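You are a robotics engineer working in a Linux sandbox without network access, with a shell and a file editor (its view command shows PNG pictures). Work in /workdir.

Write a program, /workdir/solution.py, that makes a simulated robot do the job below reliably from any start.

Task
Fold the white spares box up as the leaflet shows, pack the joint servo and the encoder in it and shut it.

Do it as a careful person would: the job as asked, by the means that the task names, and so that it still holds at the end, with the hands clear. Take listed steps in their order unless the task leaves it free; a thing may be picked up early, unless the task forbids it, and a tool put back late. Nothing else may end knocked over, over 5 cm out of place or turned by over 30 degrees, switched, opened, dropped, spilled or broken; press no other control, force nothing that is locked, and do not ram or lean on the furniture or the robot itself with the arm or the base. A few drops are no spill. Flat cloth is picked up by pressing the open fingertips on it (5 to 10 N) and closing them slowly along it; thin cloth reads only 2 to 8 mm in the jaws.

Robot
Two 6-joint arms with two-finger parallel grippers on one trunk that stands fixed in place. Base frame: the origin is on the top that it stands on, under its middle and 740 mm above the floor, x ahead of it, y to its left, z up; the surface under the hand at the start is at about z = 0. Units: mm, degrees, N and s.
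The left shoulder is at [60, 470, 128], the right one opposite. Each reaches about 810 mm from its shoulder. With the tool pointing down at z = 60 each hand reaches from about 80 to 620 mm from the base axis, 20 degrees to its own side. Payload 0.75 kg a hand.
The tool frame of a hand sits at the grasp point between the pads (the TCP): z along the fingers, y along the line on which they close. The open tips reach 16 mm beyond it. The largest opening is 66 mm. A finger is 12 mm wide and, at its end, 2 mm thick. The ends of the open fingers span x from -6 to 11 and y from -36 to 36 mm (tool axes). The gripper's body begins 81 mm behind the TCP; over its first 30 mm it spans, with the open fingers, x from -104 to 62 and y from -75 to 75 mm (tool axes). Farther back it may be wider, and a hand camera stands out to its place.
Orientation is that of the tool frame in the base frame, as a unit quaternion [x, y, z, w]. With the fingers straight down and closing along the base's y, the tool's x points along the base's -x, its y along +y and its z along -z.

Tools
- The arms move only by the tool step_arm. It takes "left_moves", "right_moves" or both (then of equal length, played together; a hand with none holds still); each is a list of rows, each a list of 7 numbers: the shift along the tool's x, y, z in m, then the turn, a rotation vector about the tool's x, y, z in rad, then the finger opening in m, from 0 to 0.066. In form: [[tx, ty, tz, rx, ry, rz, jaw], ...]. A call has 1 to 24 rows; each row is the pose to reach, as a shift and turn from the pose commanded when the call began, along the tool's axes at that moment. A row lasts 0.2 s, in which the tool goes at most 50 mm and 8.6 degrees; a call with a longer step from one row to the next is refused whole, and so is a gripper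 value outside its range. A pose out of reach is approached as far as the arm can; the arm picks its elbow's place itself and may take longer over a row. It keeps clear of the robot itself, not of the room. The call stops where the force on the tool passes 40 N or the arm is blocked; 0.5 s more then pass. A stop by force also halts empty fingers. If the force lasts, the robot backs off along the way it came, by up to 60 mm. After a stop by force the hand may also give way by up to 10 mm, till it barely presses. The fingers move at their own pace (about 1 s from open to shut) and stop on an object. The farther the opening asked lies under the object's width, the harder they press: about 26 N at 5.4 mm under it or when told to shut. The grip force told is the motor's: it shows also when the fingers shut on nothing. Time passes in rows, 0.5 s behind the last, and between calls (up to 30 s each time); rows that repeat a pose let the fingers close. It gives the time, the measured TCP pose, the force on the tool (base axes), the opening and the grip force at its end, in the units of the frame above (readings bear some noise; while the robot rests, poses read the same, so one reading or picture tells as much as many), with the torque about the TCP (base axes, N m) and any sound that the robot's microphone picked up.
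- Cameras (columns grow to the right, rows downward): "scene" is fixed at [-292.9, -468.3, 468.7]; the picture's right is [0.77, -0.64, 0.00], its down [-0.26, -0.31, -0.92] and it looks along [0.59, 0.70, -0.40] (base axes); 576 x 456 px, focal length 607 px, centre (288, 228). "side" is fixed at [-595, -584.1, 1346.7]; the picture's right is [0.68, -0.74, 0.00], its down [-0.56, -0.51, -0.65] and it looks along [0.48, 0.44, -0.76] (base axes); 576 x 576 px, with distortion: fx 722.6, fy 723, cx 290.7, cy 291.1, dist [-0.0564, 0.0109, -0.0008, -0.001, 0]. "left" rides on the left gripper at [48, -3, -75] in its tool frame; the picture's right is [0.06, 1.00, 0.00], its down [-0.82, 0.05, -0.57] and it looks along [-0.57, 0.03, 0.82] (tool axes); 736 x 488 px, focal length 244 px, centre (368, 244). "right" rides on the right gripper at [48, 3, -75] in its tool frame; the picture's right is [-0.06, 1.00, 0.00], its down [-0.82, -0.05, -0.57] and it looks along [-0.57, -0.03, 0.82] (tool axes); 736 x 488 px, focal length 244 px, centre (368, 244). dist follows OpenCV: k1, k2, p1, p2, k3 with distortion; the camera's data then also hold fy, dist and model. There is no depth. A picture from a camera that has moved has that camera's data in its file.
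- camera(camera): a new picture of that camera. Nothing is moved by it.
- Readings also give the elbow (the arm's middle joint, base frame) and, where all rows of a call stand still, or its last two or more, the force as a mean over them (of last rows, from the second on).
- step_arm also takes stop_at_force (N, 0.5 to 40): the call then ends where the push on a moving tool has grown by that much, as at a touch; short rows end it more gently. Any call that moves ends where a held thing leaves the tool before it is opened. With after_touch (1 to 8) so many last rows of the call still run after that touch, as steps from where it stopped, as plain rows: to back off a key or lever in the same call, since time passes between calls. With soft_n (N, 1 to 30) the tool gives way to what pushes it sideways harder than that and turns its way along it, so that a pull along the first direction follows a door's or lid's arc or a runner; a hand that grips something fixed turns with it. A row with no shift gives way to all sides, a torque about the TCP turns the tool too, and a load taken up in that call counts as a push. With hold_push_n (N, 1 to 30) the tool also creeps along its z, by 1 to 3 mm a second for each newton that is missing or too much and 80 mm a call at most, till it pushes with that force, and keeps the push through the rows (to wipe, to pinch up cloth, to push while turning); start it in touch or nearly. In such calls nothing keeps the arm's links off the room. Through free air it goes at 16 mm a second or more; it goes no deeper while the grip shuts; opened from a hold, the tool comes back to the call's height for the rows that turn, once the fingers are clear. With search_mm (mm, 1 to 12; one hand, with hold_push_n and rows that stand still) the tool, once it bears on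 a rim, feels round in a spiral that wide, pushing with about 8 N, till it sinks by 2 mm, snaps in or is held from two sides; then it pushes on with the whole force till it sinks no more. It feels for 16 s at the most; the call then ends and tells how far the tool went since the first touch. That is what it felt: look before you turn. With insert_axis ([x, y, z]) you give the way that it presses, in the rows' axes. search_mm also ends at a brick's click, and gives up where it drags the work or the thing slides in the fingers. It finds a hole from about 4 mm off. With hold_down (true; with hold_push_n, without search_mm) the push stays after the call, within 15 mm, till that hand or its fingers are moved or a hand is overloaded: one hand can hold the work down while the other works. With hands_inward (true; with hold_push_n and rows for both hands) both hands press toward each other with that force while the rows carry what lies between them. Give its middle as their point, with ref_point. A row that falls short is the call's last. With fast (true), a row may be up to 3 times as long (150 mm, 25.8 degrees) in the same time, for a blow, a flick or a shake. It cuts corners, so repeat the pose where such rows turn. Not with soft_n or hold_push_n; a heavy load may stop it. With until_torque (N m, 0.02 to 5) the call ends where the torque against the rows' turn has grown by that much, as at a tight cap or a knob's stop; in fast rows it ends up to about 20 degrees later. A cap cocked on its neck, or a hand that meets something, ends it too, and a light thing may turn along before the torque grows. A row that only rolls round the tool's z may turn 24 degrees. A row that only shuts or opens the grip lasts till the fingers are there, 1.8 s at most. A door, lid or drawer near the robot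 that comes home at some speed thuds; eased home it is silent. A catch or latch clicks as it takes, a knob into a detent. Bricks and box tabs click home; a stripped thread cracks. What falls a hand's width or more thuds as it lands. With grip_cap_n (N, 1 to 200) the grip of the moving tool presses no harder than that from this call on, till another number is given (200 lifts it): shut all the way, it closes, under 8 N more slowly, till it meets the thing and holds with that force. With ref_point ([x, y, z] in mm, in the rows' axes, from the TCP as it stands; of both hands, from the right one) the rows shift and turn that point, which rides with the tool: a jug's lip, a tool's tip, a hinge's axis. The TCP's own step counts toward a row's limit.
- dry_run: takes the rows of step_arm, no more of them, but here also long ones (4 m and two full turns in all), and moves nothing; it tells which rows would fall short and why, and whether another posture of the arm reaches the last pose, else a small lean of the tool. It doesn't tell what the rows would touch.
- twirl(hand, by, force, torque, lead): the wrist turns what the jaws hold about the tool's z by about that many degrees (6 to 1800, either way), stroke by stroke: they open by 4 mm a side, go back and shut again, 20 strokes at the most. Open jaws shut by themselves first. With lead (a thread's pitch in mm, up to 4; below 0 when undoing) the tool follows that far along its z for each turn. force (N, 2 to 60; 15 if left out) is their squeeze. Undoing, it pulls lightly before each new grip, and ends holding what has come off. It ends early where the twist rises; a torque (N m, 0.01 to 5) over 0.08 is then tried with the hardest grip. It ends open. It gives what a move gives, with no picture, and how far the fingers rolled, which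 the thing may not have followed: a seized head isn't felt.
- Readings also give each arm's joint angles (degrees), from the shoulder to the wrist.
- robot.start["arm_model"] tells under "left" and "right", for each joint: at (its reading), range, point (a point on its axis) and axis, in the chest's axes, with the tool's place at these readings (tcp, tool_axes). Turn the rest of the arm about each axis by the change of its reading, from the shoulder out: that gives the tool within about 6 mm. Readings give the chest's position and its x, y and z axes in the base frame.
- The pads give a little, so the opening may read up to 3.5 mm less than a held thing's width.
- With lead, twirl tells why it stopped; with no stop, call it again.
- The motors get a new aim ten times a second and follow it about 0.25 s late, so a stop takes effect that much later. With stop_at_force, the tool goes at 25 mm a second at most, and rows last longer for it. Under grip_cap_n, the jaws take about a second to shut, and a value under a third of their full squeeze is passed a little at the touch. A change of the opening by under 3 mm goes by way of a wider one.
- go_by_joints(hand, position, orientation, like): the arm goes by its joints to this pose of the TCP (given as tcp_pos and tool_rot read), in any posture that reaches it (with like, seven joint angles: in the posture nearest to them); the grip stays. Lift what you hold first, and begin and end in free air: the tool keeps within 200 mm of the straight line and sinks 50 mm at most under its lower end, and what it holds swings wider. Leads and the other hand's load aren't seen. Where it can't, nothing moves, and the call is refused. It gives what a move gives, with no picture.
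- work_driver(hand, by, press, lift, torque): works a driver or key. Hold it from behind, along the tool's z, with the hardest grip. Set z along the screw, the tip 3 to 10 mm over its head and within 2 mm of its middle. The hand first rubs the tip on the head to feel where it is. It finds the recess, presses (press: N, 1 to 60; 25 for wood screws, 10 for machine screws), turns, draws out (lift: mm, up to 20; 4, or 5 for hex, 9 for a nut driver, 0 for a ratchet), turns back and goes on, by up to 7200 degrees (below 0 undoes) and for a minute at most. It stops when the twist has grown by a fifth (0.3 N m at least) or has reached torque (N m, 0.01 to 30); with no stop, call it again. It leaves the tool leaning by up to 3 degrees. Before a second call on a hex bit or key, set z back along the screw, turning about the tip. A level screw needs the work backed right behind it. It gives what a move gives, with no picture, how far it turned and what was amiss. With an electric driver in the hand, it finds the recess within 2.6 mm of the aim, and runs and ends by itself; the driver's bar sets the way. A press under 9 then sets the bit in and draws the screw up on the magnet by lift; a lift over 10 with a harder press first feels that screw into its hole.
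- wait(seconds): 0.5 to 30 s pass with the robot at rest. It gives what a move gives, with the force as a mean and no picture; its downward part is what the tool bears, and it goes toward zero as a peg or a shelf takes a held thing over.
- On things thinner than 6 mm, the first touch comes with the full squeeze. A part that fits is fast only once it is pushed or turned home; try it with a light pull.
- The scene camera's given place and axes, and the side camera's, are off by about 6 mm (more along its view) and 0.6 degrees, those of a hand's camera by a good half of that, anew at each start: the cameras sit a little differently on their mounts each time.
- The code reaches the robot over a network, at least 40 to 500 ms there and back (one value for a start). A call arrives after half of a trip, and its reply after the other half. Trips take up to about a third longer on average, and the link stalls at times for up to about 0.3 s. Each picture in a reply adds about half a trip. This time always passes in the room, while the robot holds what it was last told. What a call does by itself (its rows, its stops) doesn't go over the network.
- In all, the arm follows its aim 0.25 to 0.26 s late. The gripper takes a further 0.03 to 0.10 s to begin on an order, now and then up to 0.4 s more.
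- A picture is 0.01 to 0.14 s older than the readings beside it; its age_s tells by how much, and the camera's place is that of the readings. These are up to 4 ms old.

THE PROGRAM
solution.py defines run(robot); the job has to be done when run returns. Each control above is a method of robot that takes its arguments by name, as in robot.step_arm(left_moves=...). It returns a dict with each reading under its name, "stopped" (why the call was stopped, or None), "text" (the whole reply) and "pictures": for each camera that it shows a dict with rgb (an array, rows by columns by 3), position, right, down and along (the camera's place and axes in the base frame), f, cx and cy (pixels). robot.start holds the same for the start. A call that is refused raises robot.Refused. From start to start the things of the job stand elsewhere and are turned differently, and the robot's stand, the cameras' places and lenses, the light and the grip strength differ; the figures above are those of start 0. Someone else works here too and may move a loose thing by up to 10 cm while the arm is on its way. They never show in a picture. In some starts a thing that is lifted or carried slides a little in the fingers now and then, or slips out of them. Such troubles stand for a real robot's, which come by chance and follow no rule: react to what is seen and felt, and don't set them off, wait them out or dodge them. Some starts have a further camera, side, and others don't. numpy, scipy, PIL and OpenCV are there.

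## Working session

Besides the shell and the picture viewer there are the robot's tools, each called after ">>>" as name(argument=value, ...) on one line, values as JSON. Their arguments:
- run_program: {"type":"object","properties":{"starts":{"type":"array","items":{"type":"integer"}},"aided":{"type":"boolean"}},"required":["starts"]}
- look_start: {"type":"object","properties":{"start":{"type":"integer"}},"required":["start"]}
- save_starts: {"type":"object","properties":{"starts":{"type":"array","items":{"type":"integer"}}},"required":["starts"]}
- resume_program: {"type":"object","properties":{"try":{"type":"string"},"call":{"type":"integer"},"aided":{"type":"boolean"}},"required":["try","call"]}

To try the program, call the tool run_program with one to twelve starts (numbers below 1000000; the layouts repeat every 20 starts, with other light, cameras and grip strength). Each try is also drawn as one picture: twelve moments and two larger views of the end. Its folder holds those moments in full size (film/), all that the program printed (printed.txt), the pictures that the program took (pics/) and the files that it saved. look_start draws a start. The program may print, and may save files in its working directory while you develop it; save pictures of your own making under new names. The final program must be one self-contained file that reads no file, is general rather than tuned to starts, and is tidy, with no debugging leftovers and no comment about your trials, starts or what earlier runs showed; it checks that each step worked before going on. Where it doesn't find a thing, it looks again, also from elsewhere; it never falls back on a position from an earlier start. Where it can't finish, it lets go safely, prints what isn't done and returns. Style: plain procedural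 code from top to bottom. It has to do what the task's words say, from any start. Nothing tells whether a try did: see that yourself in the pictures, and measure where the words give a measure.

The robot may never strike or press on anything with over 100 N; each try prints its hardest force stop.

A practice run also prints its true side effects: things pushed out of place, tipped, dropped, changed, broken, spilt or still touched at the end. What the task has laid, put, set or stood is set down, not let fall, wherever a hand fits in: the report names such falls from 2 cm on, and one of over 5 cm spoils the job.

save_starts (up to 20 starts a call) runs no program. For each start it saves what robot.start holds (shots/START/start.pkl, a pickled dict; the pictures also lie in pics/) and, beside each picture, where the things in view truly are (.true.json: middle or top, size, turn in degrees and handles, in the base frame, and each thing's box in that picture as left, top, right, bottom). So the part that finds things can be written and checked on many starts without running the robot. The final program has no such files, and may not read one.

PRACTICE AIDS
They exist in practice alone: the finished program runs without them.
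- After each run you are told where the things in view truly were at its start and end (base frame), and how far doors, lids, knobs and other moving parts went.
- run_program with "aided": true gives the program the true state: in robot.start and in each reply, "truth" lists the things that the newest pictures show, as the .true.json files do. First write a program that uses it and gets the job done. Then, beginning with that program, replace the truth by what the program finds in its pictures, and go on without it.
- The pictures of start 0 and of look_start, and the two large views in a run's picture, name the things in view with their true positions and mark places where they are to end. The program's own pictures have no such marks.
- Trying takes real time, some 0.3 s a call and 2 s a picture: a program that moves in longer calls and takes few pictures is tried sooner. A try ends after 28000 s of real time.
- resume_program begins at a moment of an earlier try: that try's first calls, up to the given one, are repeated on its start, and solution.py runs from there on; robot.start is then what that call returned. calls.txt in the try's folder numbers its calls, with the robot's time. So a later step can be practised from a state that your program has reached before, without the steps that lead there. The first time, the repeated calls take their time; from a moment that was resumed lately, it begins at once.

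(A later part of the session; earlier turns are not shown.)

```bash
cd /workdir; ls; ls dev; wc -l dev/*.py; cat solution.py
```

```text
ck
dev
dev_old
pics
runs
shots
solution.py
start0
tmp
__pycache__
clear.py
harness.py
motion.py
seeing.py
t_track.py
task.py
vision.py
   49 dev/clear.py
   76 dev/harness.py
  255 dev/motion.py
  108 dev/seeing.py
   21 dev/t_track.py
  480 dev/task.py
  248 dev/vision.py
 1237 total
import sys; sys.path.insert(0,'/workdir/dev')
import task as M
from task import *
from harness import Rec
def run(robot):
    robot=Rec(robot,M); robot.load('059_start9',205); state['adrift']=True
    try:
        look(robot)
        work_through(robot,4,5)
    except Trouble as t: print('TROUBLE',t)
    robot.check('end')
```

```bash
cd /workdir; cat dev/motion.py
```

```text
import re

import numpy as np
from scipy.spatial.transform import Rotation as Rot

HANDS = ("left", "right")
X, Y, Z = np.eye(3)
DOWN = np.diag([-1.0, 1.0, -1.0])
TIP = np.array([3.0, 0.0, 16.0])
HULL = np.array([(x, y * s, z) for s in (-1, 1) for x, y, z in
                 ((22, 75, -81), (-22, 75, -81), (64, 20, -72), (-118, 23, -92), (-118, 23, -145), (-70, 23, -92))])
USED = [0, 1, 3, 4, 5, 6]
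STIFFNESS = np.array([150.0, 190.0, 290.0, 70.0, 50.0, 10.0])

arms = {}
box = {}
state = {}


def turn(axis, degrees):
    x, y, z = axis
    c, s = np.cos(np.radians(degrees)), np.sin(np.radians(degrees))
    return c * np.eye(3) + s * np.array([[0, -z, y], [z, 0, -x], [-y, x, 0]]) + (1 - c) * np.outer(axis, axis)


def from_vector(v):
    n = np.linalg.norm(v)
    return np.eye(3) if n < 1e-12 else turn(v / n, np.degrees(n))


def to_vector(R):
    return Rot.from_matrix(R).as_rotvec()


def forward(hand, q):
    arm = arms[hand]
    R, t, axes, points = np.eye(3), np.zeros(3), [], []
    for axis, point, angle in zip(arm["axes"], arm["points"], q - arm["at"]):
        axes.append(R @ axis)
        points.append(R @ point + t)
        Q = turn(axis, angle)
        t, R = t + R @ (point - Q @ point), R @ Q
    return R @ arm["tcp"] + t, R @ arm["tool"], np.array(axes), np.array(points)


def inverse(hand, p, R, q):
    q = np.array(q, float)
    for _ in range(40):
        here, Q, axes, points = forward(hand, q)
        miss = np.r_[p - here, 200 * to_vector(R @ Q.T)]
        if np.linalg.norm(miss) < 0.01:
            break
        J = np.c_[np.cross(axes, here - points), 200 * axes].T
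        step = np.degrees(np.linalg.solve(J.T @ J + 9 * np.eye(6), J.T @ miss))
        q += step * min(1.0, 20 / abs(step).max())
    return q


def note(reply):
    for hand in HANDS:
        arm = arms[hand]
        p, R = np.array(reply[hand + "_tcp_pos"]), Rot.from_quat(reply[hand + "_tool_rot"]).as_matrix()
        arm["read"] = p, R
        arm["q"] = inverse(hand, p, R, np.array(reply[hand + "_joint angles"])[USED])
        arm["width"] = reply[hand + "_grip_width"]
        arm["force"] = np.array(reply[hand + "_wrist_force"])  # dev
    state["clicked"] = state.get("clicked") or "click" in str(reply.get("heard"))
    return reply


def set_up_arms(start):
    chest, chest_axes = np.array(start["chest position"]), np.array(start["chest axes"])
    for hand in HANDS:
        m = start["arm_model"][hand]
        axes = np.array(m["axis"])[USED] @ chest_axes
        arms[hand] = dict(
            at=np.array(m["at"])[USED], limits=np.array(m["range"])[USED],
            axes=axes / np.linalg.norm(axes, axis=1)[:, None],
            points=np.array(m["point"])[USED] @ chest_axes + chest,
            tcp=np.array(m["tcp"]) @ chest_axes + chest,
            tool=Rot.from_matrix((np.array(m["tool_axes"]) @ chest_axes).T).as_matrix(),
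            offset=np.zeros(6), mount=np.zeros(6), jaw=66.0, push=np.zeros(3))
    note(start)
    for arm in arms.values():
        arm["sent"] = arm["read"]


def tip_pose(hand, q=None):
    p, R = forward(hand, (arms[hand]["q"] if q is None else q) + arms[hand]["offset"])[:2]
    return p + R @ TIP, R


def anchor(robot):
    """Rows count from the commanded pose, which no reading tells. This sets it to a known one."""
    for hand in HANDS:
        arm = arms[hand]
        q = arm["aim"] if "aim" in arm else arm["q"]
        p, R = arm["read"]
        try:
            note(robot.go_by_joints(hand=hand, position=p.tolist(), orientation=Rot.from_matrix(R).as_quat().tolist()))
        except robot.Refused as refusal:
            print(f"the {hand} hand stays as it is:", refusal)
        else:
            arm["sent"] = p, R
        arm["aim"] = inverse(hand, p, R, q)
    state["adrift"] = False


def posture(yaw=0, x=0, y=0):
    """Fingers down, turned by yaw about the vertical, the wrist leaning toward +x and +y by so many degrees."""
    return from_vector(np.radians([-y, x, 0.0])) @ turn(Z, yaw) @ DOWN


def at(x, y, z, R, jaw=0, speed=100, offset=0, push=(0, 0, 0)):
    """A waypoint in the box's frame, for the point between the fingertips that lies offset along the closing line."""
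    tip = np.array([x, y, z], float) - offset * R[:, 1]
    return box["p"] + box["R"] @ tip, box["R"] @ R, jaw, speed, box["R"] @ push


class Trouble(Exception):
    pass


def solve(hand, tip, R, near):
    """The joint readings that put the fingertips there, or None if the arm can't."""
    arm = arms[hand]
    q = inverse(hand, tip - R @ TIP, R, near + arm["offset"]) - arm["offset"]
    within = (q > arm["limits"][:, 0] + 1).all() and (q < arm["limits"][:, 1] - 1).all()
    return q if within and np.linalg.norm(tip_pose(hand, q)[0] - tip) < 0.5 else None


def has_room(hand, waypoint, ahead=355):
    """Whether the hand gets there, clear of the robot's stand and base and of a leaflet that may lean back from x = ahead."""
    tip, R = waypoint[:2]
    q = inverse(hand, tip - R @ TIP, R, arms[hand]["aim"])
    q[5] = (q[5] + 180) % 360 - 180
    corners = tip + (HULL - TIP) @ R.T
    from_stand = corners[:, :2] + np.outer(np.maximum(corners[:, 2] - 80, 0), [0.26, 0])
    return (solve(hand, tip, R, q) is not None and (corners @ [1, 0, -0.51]).max() < ahead
            and np.linalg.norm(from_stand, axis=1).min() > 58 and np.linalg.norm(tip[:2]) > 80
            and np.linalg.norm((tip - arms[hand]["points"][0])[:2]) > 175)


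def within_reach(hand, path):
    """The first part of a path, as far as the arm's joints can follow it."""
    q = arms[hand]["aim"]
    for k, (tip, R, *_) in enumerate(path):
        q = solve(hand, tip, R, q)
        if q is None:
            return path[:k]
    return path


def command(hand, q, trend, push):
    """The pose to ask for so that soft joints with friction get to q and the fingertips push with that force."""
    p, R, axes, points = forward(hand, q)
    wrist = p - 200 * R[:, 2]
    weights = [(1, 0.8, (points[1] + points[2]) / 2), (2, 0.7, (points[2] + wrist) / 2), (5, 0.9, p - R @ [10, 0, 110])]
    load = sum((np.arange(6) <= joint) * mass * (np.cross(place - points, -9.81e-3 * Z) * axes).sum(1)
               for joint, mass, place in weights)
    sag = load * [0, 0.187, 0.1, 0.6, 0.4, 0]
    stiction = np.array([0.17, 0.43 + 0.11 * abs(load[1]), 0.52, 0.14, 0.21, 0.15])
    torque = (np.cross(p + R @ TIP - points, push) * axes).sum(1) / 1000
    return forward(hand, q - sag + stiction * trend * (1 - 0.025 * np.linalg.norm(push)) + np.degrees(torque / STIFFNESS))[:2]


def rotation_between(hand, R0, R, roll):
    """Splits a turn into a swing of the fingers' direction and a twist about it that keeps the wrist within its range."""
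    normal = np.cross(R0[:, 2], R[:, 2])
    swing = normal * np.arctan2(np.linalg.norm(normal), R0[:, 2] @ R[:, 2]) / (np.linalg.norm(normal) + 1e-12)
    twist = np.degrees(to_vector((from_vector(swing) @ R0).T @ R)[2])
    sense = np.sign(arms[hand]["axes"][5] @ arms[hand]["tool"][:, 2])
    if abs(twist) > 90 and abs(roll + sense * twist) > 180:
        twist -= 360 * np.sign(twist)
    return swing, twist, roll + sense * twist


def row_poses(paths):
    """Cuts paths of waypoints (tip, turn, jaw, speed, push), played together, into poses a row apart."""
    poses = {hand: [] for hand in paths}
    last = {hand: tip_pose(hand, arms[hand]["aim"]) + (arms[hand]["push"], arms[hand]["aim"][5]) for hand in paths}
    for leg in range(max(len(path) for path in paths.values())):
        goals = {hand: path[min(leg, len(path) - 1)] for hand, path in paths.items()}
        turns, count = {}, 1
        for hand, (p, R, jaw, speed, push) in goals.items():
            p0, R0, push0, roll = last[hand]
            swing, twist, _ = turns[hand] = rotation_between(hand, R0, R, roll)
            count = max(count, np.linalg.norm(p - p0) / (0.2 * speed), np.linalg.norm(push - push0) / 5,
                        np.hypot(np.degrees(np.linalg.norm(swing)), twist) / 7)
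        count = int(np.ceil(count - 0.01))
        for hand, (p, R, jaw, _, push) in goals.items():
            (p0, R0, push0, _), (swing, twist, roll) = last[hand], turns[hand]
            for s in np.arange(1, count + 1) / count:
                between = from_vector(s * swing) @ R0 @ turn(Z, s * twist)
                poses[hand].append((p0 + s * (p - p0), between, jaw, push0 + s * (push - push0)))
            last[hand] = p, R, push, roll
    return poses


def glide(robot, **paths):
    """Leads one hand or both along their paths. A hand without one keeps its place and its push."""
    options = {k: paths.pop(k) for k in list(paths) if k not in HANDS}
    plans = {}
    for hand, poses in row_poses(paths).items():
        q, trend, plans[hand] = arms[hand]["aim"], np.zeros(6), []
        for tip, R, jaw, push in poses + poses[-1:]:
            before, q = q, solve(hand, tip, R, q)
            if q is None:
                raise Trouble(f"the {hand} hand can't reach {tip.round()}")
            trend = np.clip(trend + (q - before) / 0.15, -1, 1)
            plans[hand].append(dict(sent=command(hand, q, trend, push), aim=q, jaw=jaw, push=push))
        plans[hand].append(dict(plans[hand][-1], sent=command(hand, q, 0, push)))
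    done, total = 0, len(plans[hand])
    while done < total:
        count = -(-(total - done) // -(-(total - done) // 24))
        before = {hand: dict(arms[hand]) for hand in HANDS}
        rows = {}
        for hand, plan in plans.items():
            p0, R0 = arms[hand]["sent"]
            rows[hand + "_moves"] = [[*map(float, (row["sent"][0] - p0) @ R0 / 1000), *map(float, to_vector(R0.T @ row["sent"][1])),
                                      float(row["jaw"]) / 1000] for row in plan[done:done + count]]
        try:
            reply = note(robot.step_arm(**rows, **options))
        except robot.Refused as refusal:
            raise Trouble(refusal)
        hitch = " ".join(str(value) for key, value in reply.items() if (key == "stopped" or "out of reach" in key) and value)
        if not hitch:
            for hand, plan in plans.items():
                arms[hand].update(plan[done + count - 1])
            done += count
            continue
        # A stop makes both arms take the place where they were as their command.
        robot.log_line('   hitch ' + hitch[:200])  # dev
        state["adrift"] = True
        slip = re.match(r"stopped in row (\d+).*held thing left", hitch)
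        row = max(0, int(slip[1]) - 3) if slip else 0
        for hand in HANDS:
            if slip and hand in plans and row:
                place = forward(hand, plans[hand][done + row - 1]["aim"])[:2]
            else:
                place = (arms[hand] if hand in plans and not slip else before[hand])["read"]
            plans.setdefault(hand, [{key: before[hand][key] for key in ("sent", "aim", "jaw", "push")}] * total)
            arms[hand].update(sent=place, aim=arms[hand]["q"], push=np.zeros(3))
        if not slip:
            raise Trouble(hitch)
        done += row + 1
    robot.mark()  # dev


def move(robot, hand, *path, **options):
    glide(robot, **{hand: path}, **options)


def pause(robot, seconds):
    note(robot.wait(seconds=seconds))
```

```bash
cd /workdir; cat dev/vision.py dev/seeing.py
```

```text
import cv2
import numpy as np
from scipy.ndimage import map_coordinates
from scipy.optimize import least_squares
from motion import *

CARD = 3.0


def mirrored(half):
    return half + [(-x, y) for x, y in half[::-1]]


def paired(name, parent, point, axis, outline):
    flip = np.array([-1, 1])
    return {"right " + name: (parent.replace("*", "right"), point, axis, outline),
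            "left " + name: (parent.replace("*", "left"), point * flip, axis * -flip, (outline * flip)[::-1])}


# Each panel: its parent, a point on its crease, the crease's direction and its outline as it lies flat.
PANELS = {
    "floor": (None, None, None, mirrored([(76.5, -83.1), (76.5, 80.1)])),
    **paired("side", "floor", (76.5, 0), (0, -1), [(76.5, -79.7), (125.4, -79.7), (125.4, 76.7), (76.5, 76.7)]),
    **paired("front ear", "* side", (0, -79.7), (-1, 0), [(79.8, -79.7), (79.8, -139.6), (113.3, -139.6), (123.5, -119.6), (123.5, -79.7)]),
    **paired("back ear", "* side", (0, 76.7), (1, 0), [(79.7, 76.7), (123.3, 76.7), (123.3, 113), (113.7, 133), (79.7, 133)]),
    "front wall": ("floor", (0, -83.1), (-1, 0), mirrored([(78, -132.1), (78, -83.1)])),
    "wall top": ("front wall", (0, -132.1), (-1, 0), mirrored([(74, -139.1), (74, -132.1)])),
    "inner wall": ("wall top", (0, -139.1), (-1, 0), mirrored([(24, -185.9), (25.5, -188.9), (58, -188.9), (59.5, -185.9), (70.8, -185.9), (73.6, -139.1)])),
    "back wall": ("floor", (0, 80.1), (1, 0), mirrored([(76.4, 80.1), (76.4, 128.8)])),
    "lid": ("back wall", (0, 128.8), (1, 0), mirrored([(72, 128.8), (72, 281.7)])),
    **paired("lid wing", "lid", (72, 0), (0, -1), [(72, 135.1), (81.2, 137.5), (91.6, 145.6), (101.5, 158.9), (112.5, 179.5), (112.5, 258.8), (72, 274.3)]),
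    "lid flap": ("lid", (0, 281.7), (1, 0), mirrored([(66.9, 281.7), (55.1, 321.5)])),
}
SLOT = np.array([(23.6, -78.8), (23.6, -74.3), (60.4, -74.3), (60.4, -78.8)])


def panel_frames(angles):
    frames = {"floor": (np.eye(3), np.zeros(3))}
    for name, (parent, point, axis, _) in list(PANELS.items())[1:]:
        R, t = frames[parent]
        pivot, Q = np.array([*point, CARD / 2]), turn(np.array([*axis, 0.0]), angles.get(name, 0))
        frames[name] = R @ Q, t + R @ (pivot - Q @ pivot)
    return frames


def inside(polygon, points):
    a, b = polygon[:, None], np.roll(polygon, -1, 0)[:, None]
    x, y = points[:, 0], points[:, 1]
    crossing = (a[..., 1] > y) != (b[..., 1] > y)
    return (crossing & (x < a[..., 0] + (y - a[..., 1]) * (b[..., 0] - a[..., 0]) / (b[..., 1] - a[..., 1] + 1e-12))).sum(0) % 2 == 1


def cut_edges(spacing=4.0):
    """Points along the cut edges of the flat blank, with their outward normals and their panels."""
    outlines = [(name, np.array(panel[3], float)) for name, panel in PANELS.items()]
    found = []
    for name, outline in outlines + [("floor", SLOT), ("floor", (SLOT * [-1, 1])[::-1])]:
        for a, b in zip(outline, np.roll(outline, -1, 0)):
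            length = np.linalg.norm(b - a)
            normal = np.array([b[1] - a[1], a[0] - b[0]]) / length
            count = int((length - 2) // spacing)
            for s in (np.arange(count) + 0.5) / max(count, 1):
                p = a + (b - a) * s
                if not any(inside(o, (p + normal * 0.7)[None])[0] for n, o in outlines if n != name):
                    found.append((name, [*p, CARD], [*normal, 0]))
    return [np.array(column) for column in zip(*found)]


EDGE_PANEL, EDGE_POINT, EDGE_NORMAL = cut_edges()


def make_view(name, picture):
    axes = Rot.from_matrix(np.array([picture["right"], picture["down"], picture["along"]]).T).as_matrix()
    view = dict(name=name, rgb=np.asarray(picture["rgb"]), p=np.array(picture["position"], float), R=axes,
                f=np.array([picture["f"], picture.get("fy", picture["f"])]),
                centre=np.array([picture["cx"], picture["cy"]]) - 0.5, k1=picture.get("dist", [0])[0])
    if name in HANDS:
        view["q"] = arms[name]["q"].copy()
    return view


def camera_pose(view, offset=None, mount=None):
    if view["name"] not in HANDS:
        return view["p"], view["R"]
    arm = arms[view["name"]]
    offset, mount = (arm["offset"], arm["mount"]) if offset is None else (offset, mount)
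    if "on tool" not in view:
        p, R = forward(view["name"], view["q"])[:2]
        view["on tool"] = (view["p"] - p) @ R, R.T @ view["R"]
    p, R = forward(view["name"], view["q"] + offset)[:2]
    return p + R @ (view["on tool"][0] + mount[:3]), R @ from_vector(np.radians(mount[3:])) @ view["on tool"][1]


def project(view, pose, points):
    local = (points - pose[0]) @ pose[1]
    plane = local[..., :2] / np.maximum(local[..., 2:], 1e-3)
    plane = plane * (1 + view["k1"] * np.minimum((plane ** 2).sum(-1, keepdims=True), 1))
    pixels = view["centre"] + view["f"] * plane
    height, width = view["rgb"].shape[:2]
    seen = (local[..., 2] > 15) & (pixels > 2).all(-1) & (pixels < [width - 3, height - 3]).all(-1)
    return pixels, seen


def table_grid(cell, low=(-200, -500), high=(700, 700)):
    xs, ys = np.meshgrid(np.arange(low[0], high[0], cell), np.arange(low[1], high[1], cell), indexing="ij")
    return np.stack([xs, ys, np.zeros(xs.shape)], -1).astype(float)


def card_evidence(view):
    """Per pixel +1 for the colour of card, -1 for that of the table and 0 for anything else."""
    rgb = cv2.GaussianBlur(view["rgb"].astype(np.float32), (0, 0), 1.0) + 4
    tint, light = np.log(rgb[..., 1] / rgb[..., 0]), rgb[..., 1]
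    pixels, seen = project(view, camera_pose(view), table_grid(8, (50, -250), (450, 400)))
    u, v = pixels[seen].round().astype(int).T
    if len(u) < 100:
        return np.zeros(light.shape, np.float32)
    lit = light[v, u] > 0.5 * np.percentile(light[v, u], 90)
    low, high = np.percentile(tint[v, u][lit], [8, 85])
    if high - low < 0.08:
        return np.zeros(light.shape, np.float32)
    table_light = np.median(light[v, u][lit & (tint[v, u] > (low + high) / 2)])
    card = (tint < (low + high) / 2) & (tint > low - 0.5 * (high - low)) & (light > 0.8 * table_light)
    table = (tint > (low + high) / 2) & (light > 0.55 * table_light)
    return card.astype(np.float32) - table


def find_blank(views, near=None):
    """Slides and turns the blank's outline over the table till it fits the pictures best: score, place, yaw."""
    cell, reach = 5, 68
    grid = table_grid(cell)
    votes = np.zeros(grid.shape[:2], np.float32)
    for view in views:
        pixels, seen = project(view, camera_pose(view), grid)
        pixels = np.where(seen[..., None], pixels, -9).astype(np.float32)
        votes += cv2.remap(card_evidence(view), pixels[..., 0], pixels[..., 1], cv2.INTER_LINEAR)
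    votes = np.pad(np.clip(votes, -1, 1), reach)
    yaws, too_far = range(-180, 180, 3), 0
    if near:
        yaws = near[1] + np.arange(-9, 9.1, 1.5)
        too_far = np.linalg.norm(grid - near[0], axis=-1) > 45
    best = -np.inf, None, None
    for yaw in yaws:
        shape = np.zeros((2 * reach + 1,) * 2, np.uint8)
        for panel in PANELS.values():
            corners = np.array(panel[3]) @ turn(Z, yaw)[:2, :2].T / cell + reach
            cv2.fillPoly(shape, [np.round(corners[:, ::-1] * 16).astype(np.int32)], 1, shift=4)
        shape = cv2.morphologyEx(shape, cv2.MORPH_CLOSE, np.ones((3, 3)))
        rim = cv2.dilate(shape, np.ones((9, 9))) - shape
        pattern = np.float32(shape - 0.7 * cv2.erode(shape, np.ones((9, 9))) - 1.0 * rim)
        score = cv2.matchTemplate(votes, pattern, cv2.TM_CCORR) / abs(pattern).sum() - too_far
        i, j = np.unravel_index(score.argmax(), score.shape)
        if score[i, j] > best[0]:
            best = score[i, j], grid[i, j], float(yaw)
    return best


def robot_mask(view):
    """Marks the black parts of the robot, which hide the work."""
    if "mask" not in view:
        light = cv2.GaussianBlur(view["rgb"].astype(np.float32), (0, 0), 1.0)[..., 1]
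        dark = (light < 0.42 * np.percentile(light, 92)).astype(np.uint8)
        view["mask"] = cv2.dilate(cv2.morphologyEx(dark, cv2.MORPH_OPEN, np.ones((11, 11))), np.ones((9, 9)))
    return view["mask"]


def seek_edges(view, pose, points, normals, reach):
    """Looks across each cut edge for the step from card to something darker."""
    if "red" not in view:
        view["red"] = np.log(cv2.GaussianBlur(view["rgb"][..., 0].astype(np.float32), (0, 0), 0.7) + 20)
    pixels, seen = project(view, pose, points)
    along = project(view, pose, points + np.cross(normals, Z))[0] - pixels
    across = along[:, ::-1] * [1, -1] / (np.linalg.norm(along, axis=1)[:, None] + 1e-9)
    across *= np.sign((across * (project(view, pose, points + normals)[0] - pixels)).sum(1))[:, None]
    steps = np.arange(-reach - 1, reach + 1.01, 0.5)
    line = (pixels[:, None] + across[:, None] * steps[:, None]).T[::-1]
    profile = map_coordinates(view["red"], line, order=1, mode="nearest").T
    hidden = map_coordinates(robot_mask(view), line, order=0, cval=1).T[:, 1:-1]
    drop = (profile[:, :-2] - profile[:, 2:]) * (hidden == 0)
    i, j = np.arange(len(drop)), np.clip(drop.argmax(1), 1, drop.shape[1] - 2)
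    before, peak, after = drop[i, j - 1], drop[i, j], drop[i, j + 1]
    shift = steps[j + 1] + np.clip(0.25 * (before - after) / np.minimum(before - 2 * peak + after, -1e-6), -0.5, 0.5)
    good = seen & (peak > 0.035)
    return points[good], (pixels + across * shift[:, None])[good], across[good]


def edge_misses(view, pose, matches):
    points, pixels, across = matches
    return ((project(view, pose, points)[0] - pixels) * across).sum(1)


def seen_from_box(pose, place, yaw):
    R = turn(Z, yaw)
    return (pose[0] - place) @ R, R.T @ pose[1]


def match_blank(view, place, yaw):
    """Draws the blank's outline onto its edges in one picture; tells whether they agree."""
    _, place, yaw = find_blank([view], (place, yaw))
    p, R = seen_from_box(camera_pose(view), place, yaw)

    def moved(x):
        swing = from_vector(x[3:] / 200)
        return swing @ (p - pivot) + pivot + x[:3], swing @ R

    pivot, x = p * [1, 1, 0], np.zeros(6)
    for reach in (14, 9, 6, 4, 3, 2):
        matches = seek_edges(view, moved(x), EDGE_POINT, EDGE_NORMAL, reach)
        if len(matches[0]) < 50:
            return False
        x = least_squares(lambda x: np.r_[edge_misses(view, moved(x), matches), 0.05 * x], x,
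                          loss="cauchy", f_scale=max(0.5, reach / 5)).x
    misses = abs(edge_misses(view, moved(x), matches))
    view["matches"] = [part[misses < 1] for part in matches]
    p, R = moved(x)
    heading = camera_pose(view)[1] @ R.T
    view["blank yaw"] = np.degrees(np.arctan2(heading[1, 0], heading[0, 0]))
    view["blank place"] = (camera_pose(view)[0] - heading @ p) * [1, 1, 0]
    return (misses < 1).sum() >= 60 and np.median(misses) < 0.35


def calibrate(groups):
    """Finds the joints' offsets, the cameras' mounts and the blank's pose in each group of pictures."""
    spread = np.r_[np.tile([0.4, 0.4, 0.4, 2, 2, 2, 5, 5, 5, 0.4, 0.4, 0.4], 2), 1.0]

    def misses(x):
        found = [0.7 * x[:25] / spread]
        for group, (px, py, yaw) in zip(groups, x[25:].reshape(-1, 3)):
            for view in group:
                own = x[12 * HANDS.index(view["name"]):][:12]
                pose = seen_from_box(camera_pose(view, own[:6], own[6:]), np.array([px, py, x[24]]), yaw)
                found.append(edge_misses(view, pose, view["matches"]) * 0.5)
        return np.concatenate(found)

    first = [arms[hand][key] for hand in HANDS for key in ("offset", "mount")] + [[0]]
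    first += [[*group[-1]["blank place"][:2], group[-1]["blank yaw"]] for group in groups]
    fit = least_squares(misses, np.concatenate(first), loss="soft_l1", f_scale=1.0, x_scale="jac")
    for k, hand in enumerate(HANDS):
        arms[hand].update(offset=fit.x[12 * k:12 * k + 6], mount=fit.x[12 * k + 6:12 * k + 12])
    set_box(np.array([*fit.x[-3:-1], fit.x[24]]), fit.x[-1])
    return 2 * np.sqrt(np.mean(fit.fun[25:] ** 2))


def set_box(place, yaw):
    box.update(p=np.array(place, float), yaw=yaw, R=turn(Z, yaw))


def photograph(robot, name):
    return make_view(name, robot.camera(camera=name)["pictures"][name])
from vision import *

SIDE = {"left": 1, "right": -1}
ITEMS = ("servo", "encoder")
items = {}
TRUE = {"servo": "joint servo", "encoder": "encoder"}


def hovering(hand, target, R, height=170):
    """A waypoint from which the hand looks at a place, as near to it as the room allows."""
    tip = target - height * R[:, 2]
    tip[0] = np.clip(tip[0], 170, 300)
    tip[1] = np.clip(tip[1], *((30, 290) if hand == "left" else (-250, 60)))
    for _ in range(30):
        if has_room(hand, (tip, R), 400):
            break
        tip += 0.06 * (np.array([230, 200 * SIDE[hand], 200]) - tip)
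    return tip, R, 66, 200, np.zeros(3)


def parked(hand):
    return np.array([250.0, 290.0 * SIDE[hand], 210.0]), posture(), 66, 200, np.zeros(3)


def locate_blank(robot):
    score, place, yaw = find_blank([make_view(name, p) for name, p in robot.start["pictures"].items()])
    set_box(place, yaw)
    box["angles"] = {}
    state["groups"] = []


def calibrate_on_blank(robot):
    views = []
    glide(robot, left=[parked("left")], right=[parked("right")])
    for hand, places in (("left", (120, 60, 0, -40, 40)), ("right", (-60, -90, -40, -100, -20))):
        s = SIDE[hand]
        for along, yaw, lean_x, lean_y in zip(places, (-75, -35, 0, 40, 80), (0, 20, -20, 10, -10), (25, 5, 15, 30, 10)):
            move(robot, hand, hovering(hand, box["p"] + box["R"] @ [0, along, 0], posture(s * yaw, lean_x, s * lean_y)))
            view = photograph(robot, hand)
            if match_blank(view, box["p"], box["yaw"]):
                views.append(view)
        move(robot, hand, parked(hand))
    state["groups"].append(views)
    miss = calibrate(state["groups"])
    robot.log_line(f"calibrated {''.join(v['name'][0] for v in views)} {miss:.2f} {box['p']} {box['yaw']:.1f}")  # dev
    state.pop("gauge", 0); robot.sync(); robot.log_line(f"gauge {state['gauge'][1]}")  # dev


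def stand_back(robot):
    frames = panel_frames(box["angles"])
    top = max((np.c_[PANELS[name][3], np.zeros(len(PANELS[name][3]))] @ R.T + t)[:, 2].max() for name, (R, t) in frames.items())
    height = max(200, top + 50)
    left = hovering("left", box["p"] + box["R"] @ [0, 130, 0], posture(), height)
    target = box["p"] + box["R"] @ [0, -110, 0]
    target[1] = min(target[1], left[0][1] - 230)
    paths = dict(left=[left], right=[hovering("right", target, posture(), 200)])
    glide(robot, **paths)
    if state.get("adrift"):
        anchor(robot)
        glide(robot, **paths)


def look(robot):
    box["angles"] = robot.true_angles()
    stand_back(robot)
    views = [photograph(robot, hand) for hand in HANDS]
    robot.sync()
    box["angles"] = robot.true_angles()
    true_items(robot)
    robot.say('look')


def true_items(robot):
    for name in ITEMS:
        t = robot.known.get(TRUE[name])
        if t:
            R, shift = state["gauge"]
            yaw = t["yaw"] + np.degrees(np.arctan2(R[1, 0], R[0, 0]))
            items[name] = dict(name=name, p=R @ t["centre"] + shift * [1, 1, 0] + turn(Z, yaw) @ [0, -5 if name == "servo" else -3, 0], yaw=yaw, floor=t["foot_top_z"][0])


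def find_items(robot):
    move(robot, "left", parked("left"))
    for x, y in ((150, -170), (340, -150)):
        move(robot, "right", (np.array([x, y, 220.0]), posture(0, -10, -10), 66, 200, np.zeros(3)))
        photograph(robot, "right")
    true_items(robot)


def inspect_item(robot, name):
    p = items[name]["p"] * [1, 1, 0]
    for lean_x, lean_y in ((0, 0), (15, 0), (-15, -15), (-25, -20), (25, 0), (0, 20)):
        R = posture(0, lean_x, lean_y)
        waypoint = p - 110 * R[:, 2] + [20, 0, 0], R, 66, 150, np.zeros(3)
        if has_room("right", waypoint, max(355, p[0] + 30)):
            move(robot, "right", waypoint)
            break
    photograph(robot, "right")
    true_items(robot)
    return items[name]


def is_free(p, name):
    return all(np.linalg.norm((p - item["p"])[:2]) > 78 for item in items.values() if item["name"] != name)


def is_packed(name):
    return (abs((items[name]["p"] - box["p"]) @ box["R"]) < [50, 50, 20]).all()
```

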